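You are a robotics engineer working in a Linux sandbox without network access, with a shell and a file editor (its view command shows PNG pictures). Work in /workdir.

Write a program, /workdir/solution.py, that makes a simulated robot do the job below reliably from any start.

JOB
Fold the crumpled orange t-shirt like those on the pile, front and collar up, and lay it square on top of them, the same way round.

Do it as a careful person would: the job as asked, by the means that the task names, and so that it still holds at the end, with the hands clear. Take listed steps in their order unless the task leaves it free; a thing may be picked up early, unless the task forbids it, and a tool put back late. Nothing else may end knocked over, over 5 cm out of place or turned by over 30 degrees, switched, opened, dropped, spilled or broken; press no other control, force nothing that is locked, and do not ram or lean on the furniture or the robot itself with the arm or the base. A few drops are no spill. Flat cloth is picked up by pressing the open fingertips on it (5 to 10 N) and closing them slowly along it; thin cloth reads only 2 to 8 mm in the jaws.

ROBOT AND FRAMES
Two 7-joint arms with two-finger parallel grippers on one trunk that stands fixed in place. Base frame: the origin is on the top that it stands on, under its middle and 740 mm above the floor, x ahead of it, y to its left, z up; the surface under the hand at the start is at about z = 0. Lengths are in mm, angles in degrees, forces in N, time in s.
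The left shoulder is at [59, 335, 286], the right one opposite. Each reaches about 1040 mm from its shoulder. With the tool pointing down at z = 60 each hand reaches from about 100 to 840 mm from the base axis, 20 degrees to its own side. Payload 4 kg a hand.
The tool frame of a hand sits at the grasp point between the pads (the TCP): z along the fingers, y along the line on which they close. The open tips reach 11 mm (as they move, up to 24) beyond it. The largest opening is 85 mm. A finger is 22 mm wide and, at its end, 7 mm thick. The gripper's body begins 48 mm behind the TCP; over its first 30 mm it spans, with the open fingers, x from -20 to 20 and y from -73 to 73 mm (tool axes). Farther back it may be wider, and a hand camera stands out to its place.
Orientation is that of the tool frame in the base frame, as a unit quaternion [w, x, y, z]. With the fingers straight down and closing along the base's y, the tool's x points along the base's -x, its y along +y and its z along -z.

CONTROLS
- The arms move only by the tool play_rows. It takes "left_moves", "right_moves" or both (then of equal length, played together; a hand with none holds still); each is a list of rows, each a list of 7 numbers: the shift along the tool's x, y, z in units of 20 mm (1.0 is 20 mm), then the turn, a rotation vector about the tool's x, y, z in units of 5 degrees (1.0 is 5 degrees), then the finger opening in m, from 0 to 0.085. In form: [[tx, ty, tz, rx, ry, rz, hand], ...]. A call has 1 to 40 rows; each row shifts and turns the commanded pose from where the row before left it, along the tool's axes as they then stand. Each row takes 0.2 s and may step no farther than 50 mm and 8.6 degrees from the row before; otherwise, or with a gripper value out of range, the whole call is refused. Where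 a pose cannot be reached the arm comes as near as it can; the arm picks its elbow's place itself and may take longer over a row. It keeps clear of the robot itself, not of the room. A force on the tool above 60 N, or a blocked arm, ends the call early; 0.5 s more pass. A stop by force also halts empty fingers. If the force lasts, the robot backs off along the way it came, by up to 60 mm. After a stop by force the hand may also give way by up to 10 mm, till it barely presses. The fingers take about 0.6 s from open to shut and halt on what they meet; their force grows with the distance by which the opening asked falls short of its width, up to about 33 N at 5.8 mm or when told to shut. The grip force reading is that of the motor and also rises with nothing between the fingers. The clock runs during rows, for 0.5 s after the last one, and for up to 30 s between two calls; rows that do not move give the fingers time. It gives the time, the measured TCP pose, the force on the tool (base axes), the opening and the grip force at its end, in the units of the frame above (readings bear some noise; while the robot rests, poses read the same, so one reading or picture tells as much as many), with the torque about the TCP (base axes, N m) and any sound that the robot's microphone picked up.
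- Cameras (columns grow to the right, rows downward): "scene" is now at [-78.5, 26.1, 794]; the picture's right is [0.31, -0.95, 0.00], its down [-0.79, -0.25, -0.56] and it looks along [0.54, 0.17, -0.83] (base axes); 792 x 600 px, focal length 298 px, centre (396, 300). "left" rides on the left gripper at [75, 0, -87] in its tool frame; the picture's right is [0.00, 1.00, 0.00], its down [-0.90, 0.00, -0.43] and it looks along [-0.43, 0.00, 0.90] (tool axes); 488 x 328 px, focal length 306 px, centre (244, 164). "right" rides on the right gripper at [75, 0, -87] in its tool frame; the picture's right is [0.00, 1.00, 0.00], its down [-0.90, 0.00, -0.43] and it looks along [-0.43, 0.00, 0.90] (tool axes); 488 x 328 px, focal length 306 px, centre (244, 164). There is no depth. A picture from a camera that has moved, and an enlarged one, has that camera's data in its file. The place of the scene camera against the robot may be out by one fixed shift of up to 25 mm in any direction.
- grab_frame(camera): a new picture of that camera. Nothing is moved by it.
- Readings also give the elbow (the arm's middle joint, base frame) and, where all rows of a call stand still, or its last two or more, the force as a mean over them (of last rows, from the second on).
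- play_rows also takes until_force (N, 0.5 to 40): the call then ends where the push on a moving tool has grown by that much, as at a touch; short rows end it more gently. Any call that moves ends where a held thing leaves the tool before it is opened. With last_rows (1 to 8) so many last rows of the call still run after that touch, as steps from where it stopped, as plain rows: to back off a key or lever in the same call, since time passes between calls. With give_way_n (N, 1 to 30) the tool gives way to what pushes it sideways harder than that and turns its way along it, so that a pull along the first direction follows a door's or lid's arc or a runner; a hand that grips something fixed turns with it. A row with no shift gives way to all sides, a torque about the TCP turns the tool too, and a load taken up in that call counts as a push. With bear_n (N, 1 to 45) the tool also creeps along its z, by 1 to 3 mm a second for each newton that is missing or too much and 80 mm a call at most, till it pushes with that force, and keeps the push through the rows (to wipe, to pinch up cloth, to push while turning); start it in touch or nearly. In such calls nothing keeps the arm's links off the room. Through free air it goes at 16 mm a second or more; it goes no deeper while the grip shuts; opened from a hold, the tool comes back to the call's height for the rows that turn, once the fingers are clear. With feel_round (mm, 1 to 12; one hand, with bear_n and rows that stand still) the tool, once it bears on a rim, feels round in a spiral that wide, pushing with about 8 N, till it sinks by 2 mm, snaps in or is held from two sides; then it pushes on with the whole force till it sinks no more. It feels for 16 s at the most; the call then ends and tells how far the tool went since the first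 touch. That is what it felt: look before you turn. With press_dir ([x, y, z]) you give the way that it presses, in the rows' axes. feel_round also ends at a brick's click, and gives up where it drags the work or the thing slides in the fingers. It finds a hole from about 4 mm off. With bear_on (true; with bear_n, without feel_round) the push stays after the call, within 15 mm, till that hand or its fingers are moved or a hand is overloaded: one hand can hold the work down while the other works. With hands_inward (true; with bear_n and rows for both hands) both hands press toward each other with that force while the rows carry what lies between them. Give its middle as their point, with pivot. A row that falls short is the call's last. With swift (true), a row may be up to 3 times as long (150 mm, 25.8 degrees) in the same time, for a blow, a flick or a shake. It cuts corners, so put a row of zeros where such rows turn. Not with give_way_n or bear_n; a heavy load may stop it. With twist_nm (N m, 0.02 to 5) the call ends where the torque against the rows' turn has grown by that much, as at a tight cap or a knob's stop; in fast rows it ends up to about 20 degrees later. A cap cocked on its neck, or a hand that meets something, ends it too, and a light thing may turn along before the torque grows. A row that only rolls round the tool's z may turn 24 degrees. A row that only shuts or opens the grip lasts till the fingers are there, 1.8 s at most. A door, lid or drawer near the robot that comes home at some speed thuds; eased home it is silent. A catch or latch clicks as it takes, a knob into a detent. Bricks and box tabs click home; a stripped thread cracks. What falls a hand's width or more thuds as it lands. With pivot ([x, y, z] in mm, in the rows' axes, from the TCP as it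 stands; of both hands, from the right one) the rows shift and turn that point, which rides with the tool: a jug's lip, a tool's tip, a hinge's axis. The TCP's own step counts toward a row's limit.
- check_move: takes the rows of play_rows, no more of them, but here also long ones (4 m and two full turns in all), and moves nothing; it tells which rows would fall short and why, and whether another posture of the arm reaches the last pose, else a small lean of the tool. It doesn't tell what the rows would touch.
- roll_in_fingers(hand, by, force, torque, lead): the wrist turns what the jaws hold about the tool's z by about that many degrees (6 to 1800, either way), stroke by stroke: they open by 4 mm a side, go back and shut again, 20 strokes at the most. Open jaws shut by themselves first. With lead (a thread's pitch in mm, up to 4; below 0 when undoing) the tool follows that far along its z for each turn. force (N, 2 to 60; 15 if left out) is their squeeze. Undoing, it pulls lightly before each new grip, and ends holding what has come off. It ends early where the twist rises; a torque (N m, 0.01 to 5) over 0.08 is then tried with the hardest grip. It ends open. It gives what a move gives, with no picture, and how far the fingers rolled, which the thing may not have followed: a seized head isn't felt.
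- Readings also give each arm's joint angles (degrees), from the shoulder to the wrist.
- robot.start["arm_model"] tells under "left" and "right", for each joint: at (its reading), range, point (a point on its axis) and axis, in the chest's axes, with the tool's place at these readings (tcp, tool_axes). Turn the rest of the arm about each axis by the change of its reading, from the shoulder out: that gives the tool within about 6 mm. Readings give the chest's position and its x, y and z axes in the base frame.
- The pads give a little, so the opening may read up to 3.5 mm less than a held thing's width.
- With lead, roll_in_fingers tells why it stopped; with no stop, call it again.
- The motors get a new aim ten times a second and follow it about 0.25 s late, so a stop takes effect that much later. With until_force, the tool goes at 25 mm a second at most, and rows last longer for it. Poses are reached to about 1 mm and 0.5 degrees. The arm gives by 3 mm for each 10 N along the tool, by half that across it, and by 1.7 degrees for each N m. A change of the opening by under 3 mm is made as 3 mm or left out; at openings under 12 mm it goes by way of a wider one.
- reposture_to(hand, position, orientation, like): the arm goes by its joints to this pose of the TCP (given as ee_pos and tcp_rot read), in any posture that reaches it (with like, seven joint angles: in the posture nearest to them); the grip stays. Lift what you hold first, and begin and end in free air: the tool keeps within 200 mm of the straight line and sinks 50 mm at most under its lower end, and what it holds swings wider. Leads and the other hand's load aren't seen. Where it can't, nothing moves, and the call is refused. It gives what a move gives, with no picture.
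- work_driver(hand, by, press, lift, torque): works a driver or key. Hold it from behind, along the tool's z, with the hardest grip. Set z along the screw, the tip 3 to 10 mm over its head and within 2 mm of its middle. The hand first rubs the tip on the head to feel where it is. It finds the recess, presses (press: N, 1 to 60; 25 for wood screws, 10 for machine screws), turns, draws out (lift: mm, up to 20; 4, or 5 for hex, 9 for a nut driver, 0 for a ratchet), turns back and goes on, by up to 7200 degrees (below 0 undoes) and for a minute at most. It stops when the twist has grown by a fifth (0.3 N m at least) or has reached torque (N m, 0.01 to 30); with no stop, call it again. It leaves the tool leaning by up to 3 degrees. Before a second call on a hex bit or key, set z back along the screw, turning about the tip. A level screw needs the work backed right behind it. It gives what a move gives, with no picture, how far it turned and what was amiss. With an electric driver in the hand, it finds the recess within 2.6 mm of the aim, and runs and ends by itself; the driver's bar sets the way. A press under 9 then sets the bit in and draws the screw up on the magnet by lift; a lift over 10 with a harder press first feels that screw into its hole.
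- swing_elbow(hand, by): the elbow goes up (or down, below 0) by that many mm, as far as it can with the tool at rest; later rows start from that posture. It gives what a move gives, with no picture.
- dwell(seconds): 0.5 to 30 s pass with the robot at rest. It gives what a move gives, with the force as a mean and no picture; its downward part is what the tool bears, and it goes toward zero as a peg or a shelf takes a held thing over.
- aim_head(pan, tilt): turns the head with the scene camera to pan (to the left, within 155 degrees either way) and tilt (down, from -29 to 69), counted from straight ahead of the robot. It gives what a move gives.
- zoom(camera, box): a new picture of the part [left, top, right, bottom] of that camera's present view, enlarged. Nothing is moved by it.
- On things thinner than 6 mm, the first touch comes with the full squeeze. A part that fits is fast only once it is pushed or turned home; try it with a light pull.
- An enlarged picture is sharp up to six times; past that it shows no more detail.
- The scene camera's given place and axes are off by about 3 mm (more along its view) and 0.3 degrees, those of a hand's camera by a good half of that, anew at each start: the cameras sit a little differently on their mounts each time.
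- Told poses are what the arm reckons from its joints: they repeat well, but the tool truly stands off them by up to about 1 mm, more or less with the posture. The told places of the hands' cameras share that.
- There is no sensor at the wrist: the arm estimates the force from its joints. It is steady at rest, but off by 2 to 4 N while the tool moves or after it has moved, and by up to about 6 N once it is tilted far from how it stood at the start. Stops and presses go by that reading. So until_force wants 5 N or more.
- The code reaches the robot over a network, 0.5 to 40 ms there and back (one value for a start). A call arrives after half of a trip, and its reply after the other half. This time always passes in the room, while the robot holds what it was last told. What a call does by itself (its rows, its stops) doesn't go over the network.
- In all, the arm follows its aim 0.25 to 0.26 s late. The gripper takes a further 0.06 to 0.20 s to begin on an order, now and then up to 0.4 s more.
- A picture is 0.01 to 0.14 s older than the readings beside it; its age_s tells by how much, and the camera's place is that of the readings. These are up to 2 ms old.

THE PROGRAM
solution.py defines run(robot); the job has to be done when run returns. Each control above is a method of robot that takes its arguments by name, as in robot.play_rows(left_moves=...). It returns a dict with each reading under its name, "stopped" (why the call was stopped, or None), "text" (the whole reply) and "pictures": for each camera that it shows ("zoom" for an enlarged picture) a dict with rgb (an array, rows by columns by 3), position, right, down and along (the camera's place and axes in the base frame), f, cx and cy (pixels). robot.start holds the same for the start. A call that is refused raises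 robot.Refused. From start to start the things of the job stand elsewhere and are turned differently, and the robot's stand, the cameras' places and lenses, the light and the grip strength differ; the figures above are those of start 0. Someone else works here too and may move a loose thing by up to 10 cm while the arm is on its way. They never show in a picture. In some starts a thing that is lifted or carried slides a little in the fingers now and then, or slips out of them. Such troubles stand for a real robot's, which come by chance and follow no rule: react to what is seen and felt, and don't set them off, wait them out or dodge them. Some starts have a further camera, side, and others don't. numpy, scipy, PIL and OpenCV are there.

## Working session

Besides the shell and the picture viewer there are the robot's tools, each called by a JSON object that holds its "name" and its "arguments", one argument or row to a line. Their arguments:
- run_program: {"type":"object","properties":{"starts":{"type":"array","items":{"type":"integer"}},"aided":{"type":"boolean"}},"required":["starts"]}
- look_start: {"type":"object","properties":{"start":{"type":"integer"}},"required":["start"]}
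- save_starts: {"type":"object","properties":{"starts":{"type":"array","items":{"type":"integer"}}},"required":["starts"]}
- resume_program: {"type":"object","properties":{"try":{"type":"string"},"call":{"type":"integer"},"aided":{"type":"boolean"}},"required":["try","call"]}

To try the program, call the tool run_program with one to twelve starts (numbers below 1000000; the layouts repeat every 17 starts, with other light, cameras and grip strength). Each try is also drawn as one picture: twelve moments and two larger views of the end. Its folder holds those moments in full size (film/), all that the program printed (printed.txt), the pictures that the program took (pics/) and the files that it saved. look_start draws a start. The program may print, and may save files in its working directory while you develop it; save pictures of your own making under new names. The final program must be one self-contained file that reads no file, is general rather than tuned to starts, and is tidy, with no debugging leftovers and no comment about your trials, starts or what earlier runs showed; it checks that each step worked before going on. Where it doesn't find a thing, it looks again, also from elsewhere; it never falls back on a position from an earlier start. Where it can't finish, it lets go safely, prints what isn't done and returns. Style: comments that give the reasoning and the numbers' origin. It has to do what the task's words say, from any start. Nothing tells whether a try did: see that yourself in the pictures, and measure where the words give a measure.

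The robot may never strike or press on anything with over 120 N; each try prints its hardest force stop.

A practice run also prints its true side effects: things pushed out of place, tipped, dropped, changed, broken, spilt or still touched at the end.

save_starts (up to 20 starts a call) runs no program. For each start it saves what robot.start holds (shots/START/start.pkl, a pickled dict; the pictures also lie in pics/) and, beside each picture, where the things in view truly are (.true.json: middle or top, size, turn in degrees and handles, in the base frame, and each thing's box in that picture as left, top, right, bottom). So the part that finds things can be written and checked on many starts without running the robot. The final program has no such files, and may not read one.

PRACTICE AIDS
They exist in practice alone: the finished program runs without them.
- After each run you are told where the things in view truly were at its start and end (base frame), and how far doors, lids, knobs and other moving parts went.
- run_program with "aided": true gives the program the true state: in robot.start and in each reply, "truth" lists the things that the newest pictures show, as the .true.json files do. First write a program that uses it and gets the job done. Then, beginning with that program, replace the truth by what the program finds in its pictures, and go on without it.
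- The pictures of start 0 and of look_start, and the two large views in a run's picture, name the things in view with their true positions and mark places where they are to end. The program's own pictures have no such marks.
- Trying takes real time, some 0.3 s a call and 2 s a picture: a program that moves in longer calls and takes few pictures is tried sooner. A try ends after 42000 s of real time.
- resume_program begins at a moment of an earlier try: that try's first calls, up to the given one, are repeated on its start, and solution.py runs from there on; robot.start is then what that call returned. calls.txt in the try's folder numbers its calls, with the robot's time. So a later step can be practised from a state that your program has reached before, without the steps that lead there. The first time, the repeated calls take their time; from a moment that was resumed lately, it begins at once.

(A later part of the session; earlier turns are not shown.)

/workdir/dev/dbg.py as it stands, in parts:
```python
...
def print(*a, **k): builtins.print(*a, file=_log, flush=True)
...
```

View /workdir/dev/m.png

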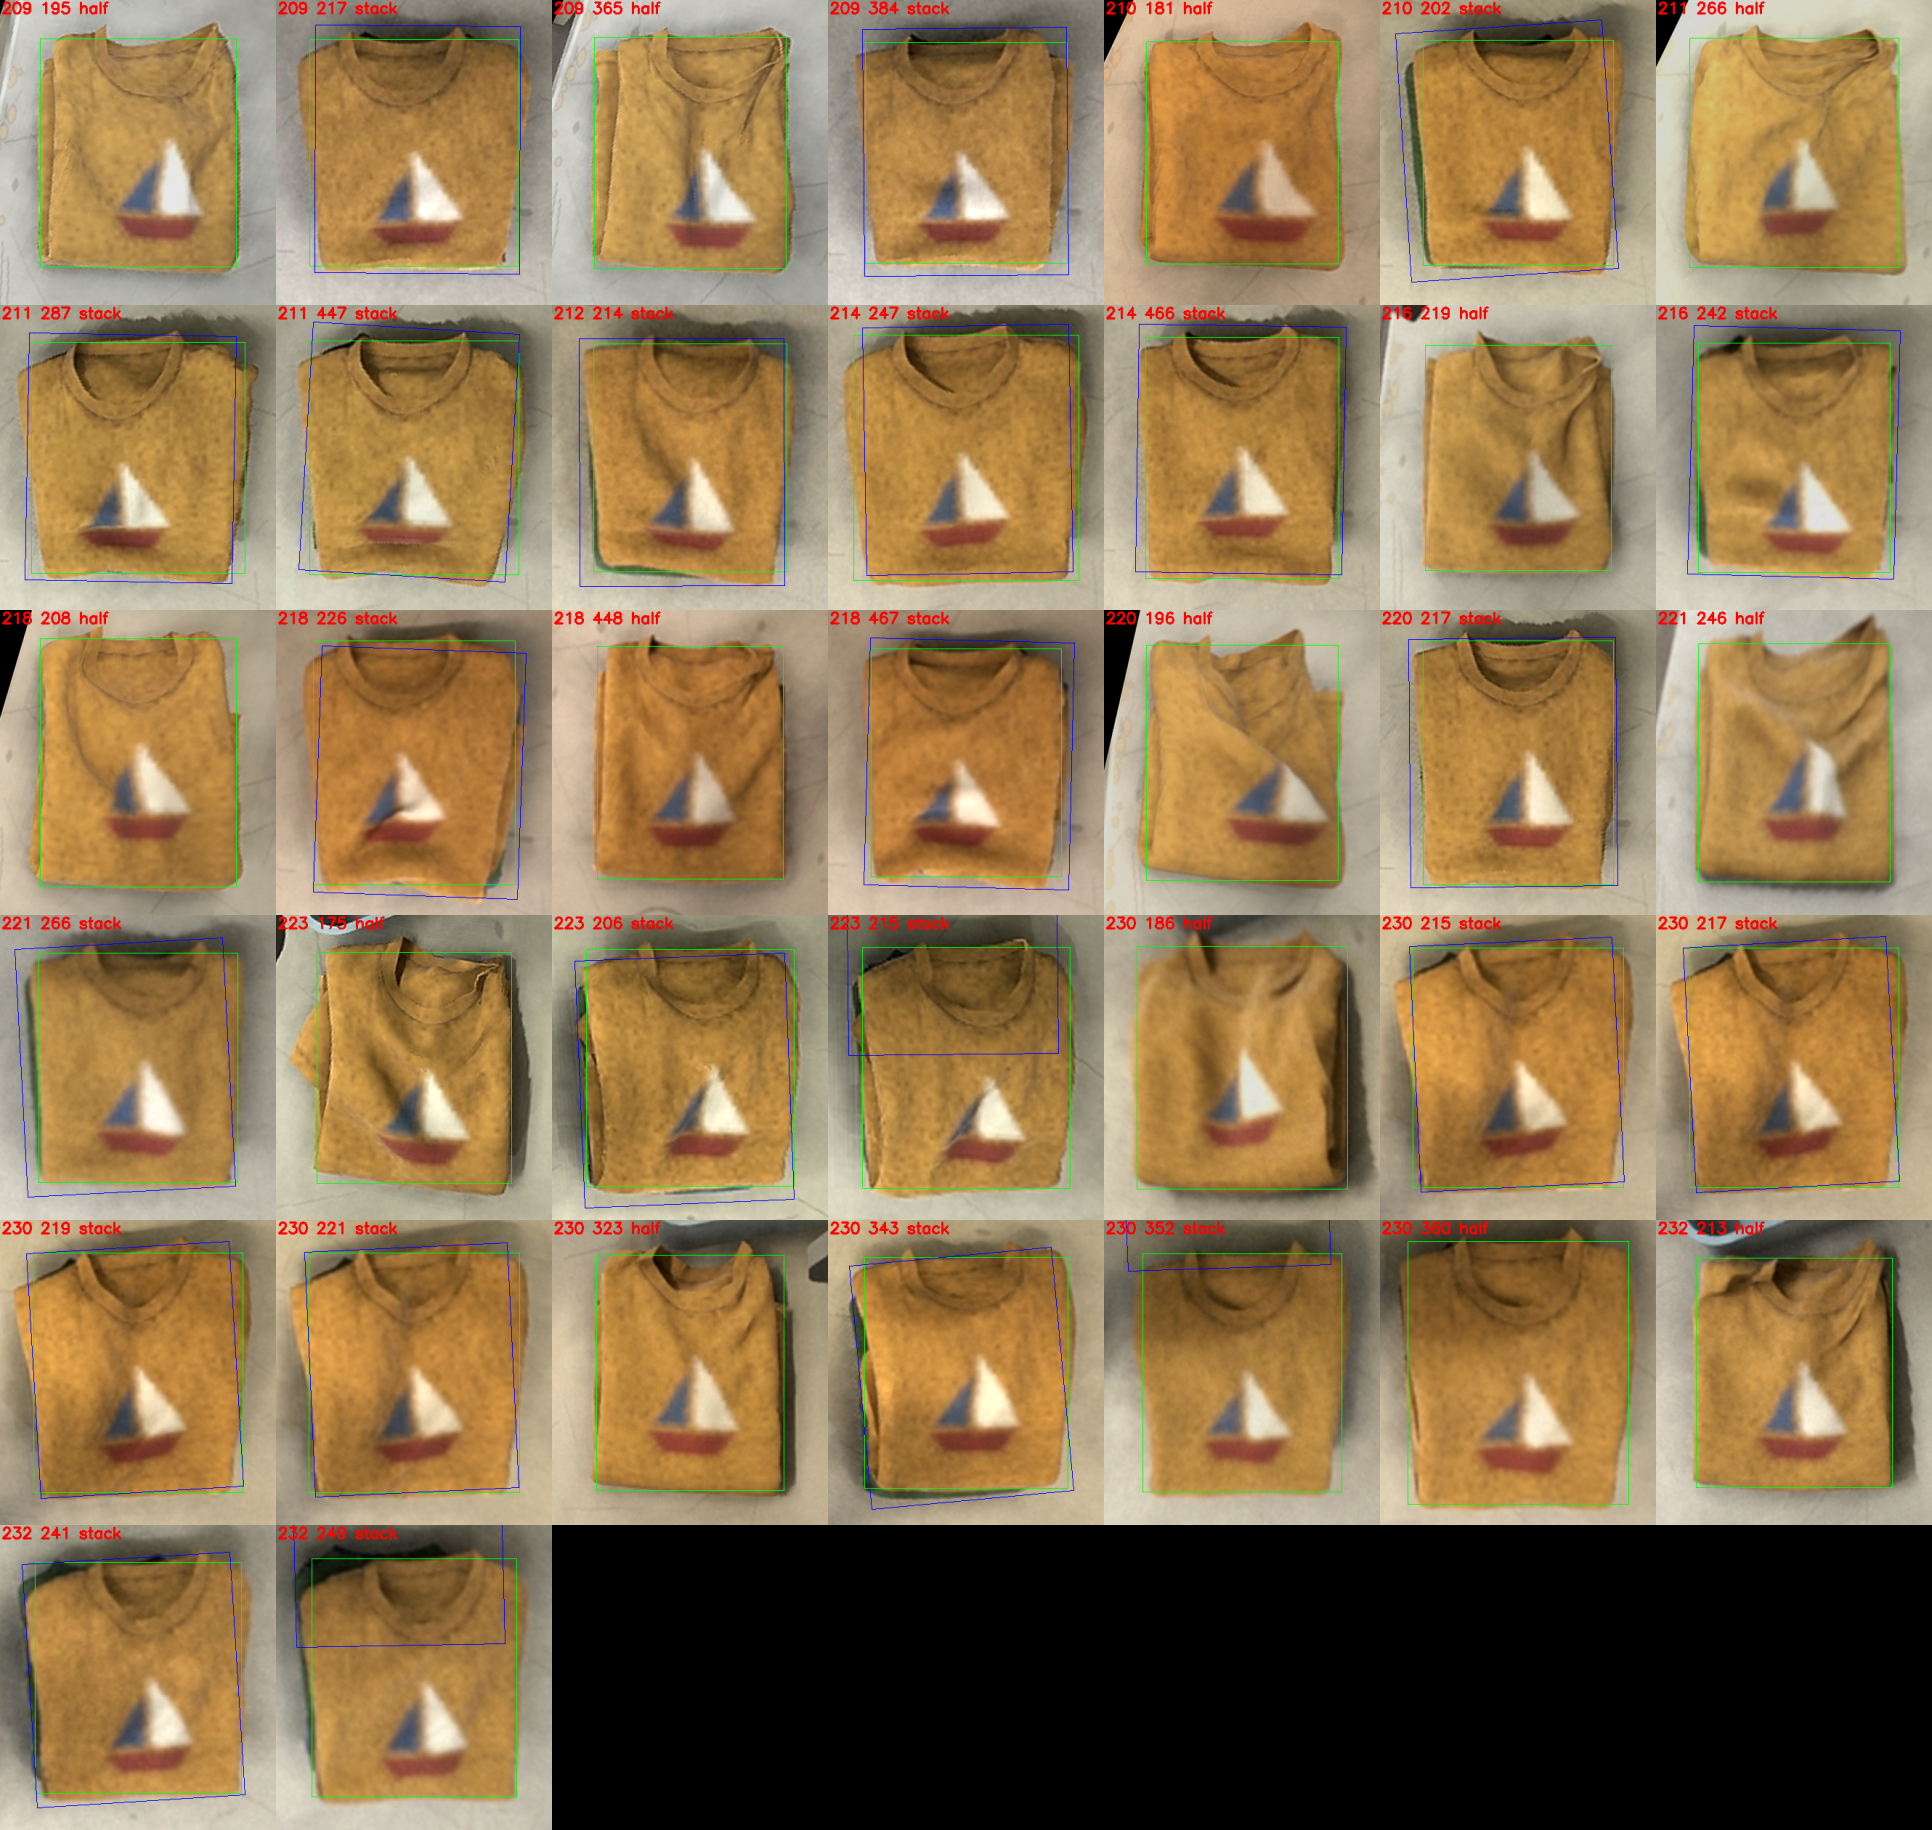

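View /workdir/dev/e.png

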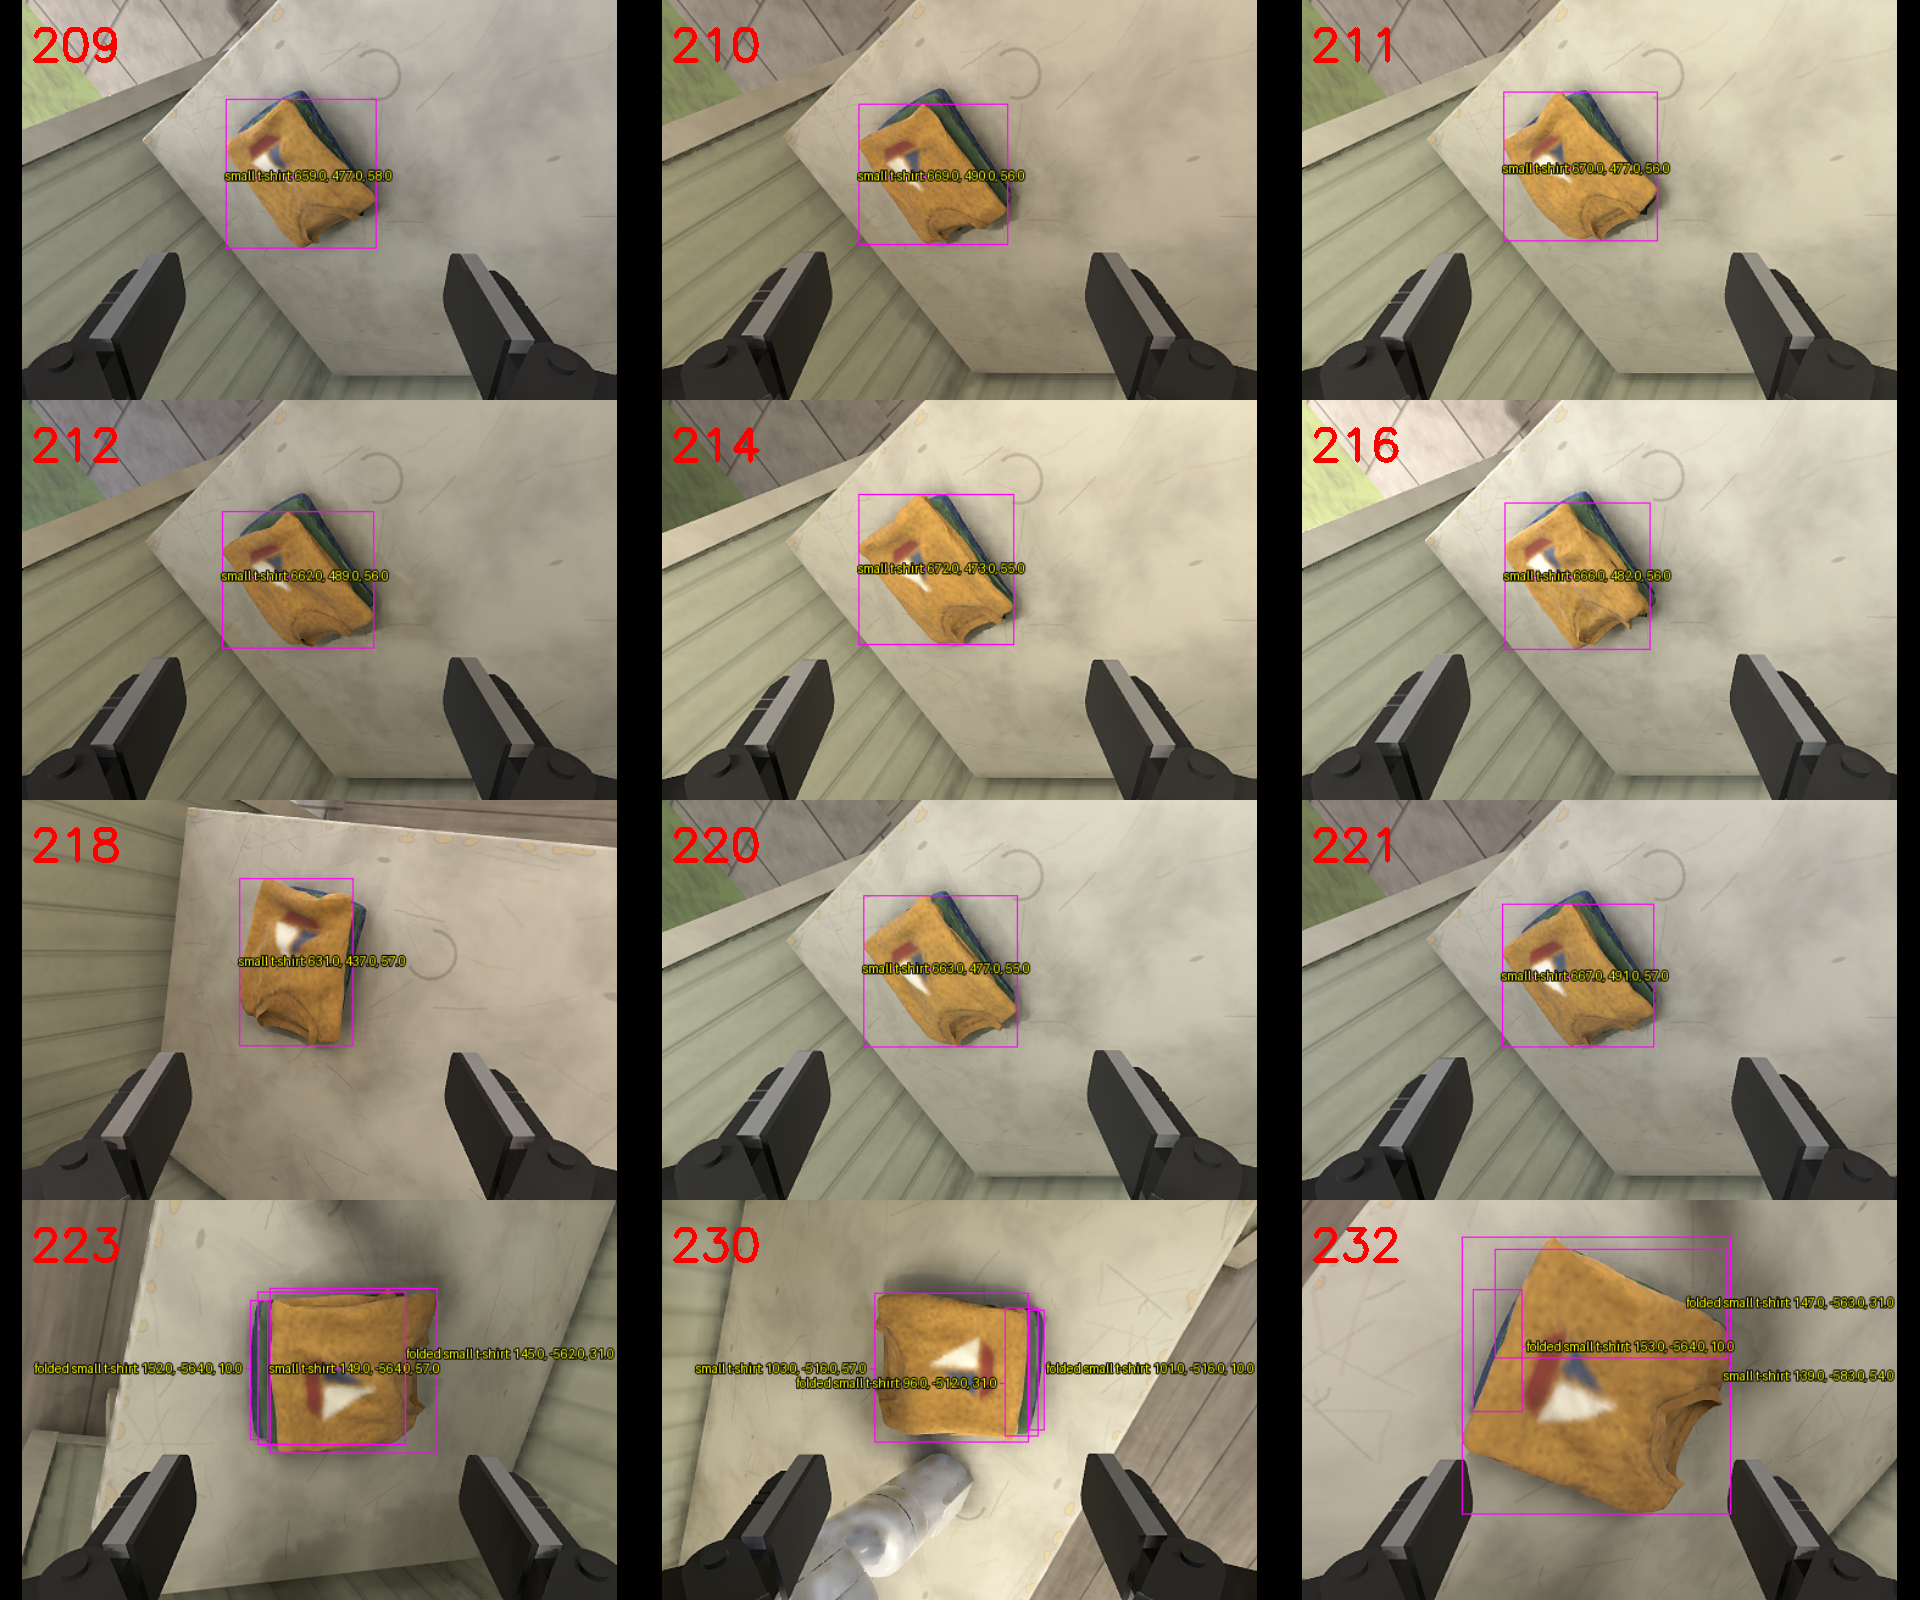

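```bash
cd /workdir && ls -la solution.py && wc -l solution.py && python3 -c "import ast,sys; ast.parse(open('solution.py').read()); print('parses')" && diff -rq dev/src dev/src_036 -x __pycache__; echo "--- file access / aids:"; grep -nE "open\(|np\.load|pickle|imread|imwrite|\.save\(|truth" solution.py; echo "--- imports:"; grep -nE "^(import|from) " solution.py; echo "--- run:"; grep -n "^def run" solution.py; echo "--- newest try folders:"; ls -dlt --time-style=full-iso */ | head -5
```

```text
-rw-r--r-- 1 agent agent 93120 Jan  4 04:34 solution.py
1772 solution.py
parses
--- file access / aids:
--- imports:
5:from contextlib import suppress
6:from itertools import product
8:import cv2
9:import numpy as np
10:from scipy import ndimage
11:from scipy.spatial.transform import Rotation
--- run:
1759:def run(robot):
--- newest try folders:
drwxr-xr-x 197 agent agent 4096 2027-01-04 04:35:38.051847340 +0000 runs/
drwxr-xr-x  18 agent agent 4096 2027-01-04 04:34:29.735850408 +0000 dev/
drwxr-xr-x   2 agent agent 4096 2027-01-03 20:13:34.620323615 +0000 __pycache__/
drwxr-xr-x  71 agent agent 4096 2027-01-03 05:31:05.819578021 +0000 shots/
drwxr-xr-x   2 agent agent 4096 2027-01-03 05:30:48.687578790 +0000 pics/
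```

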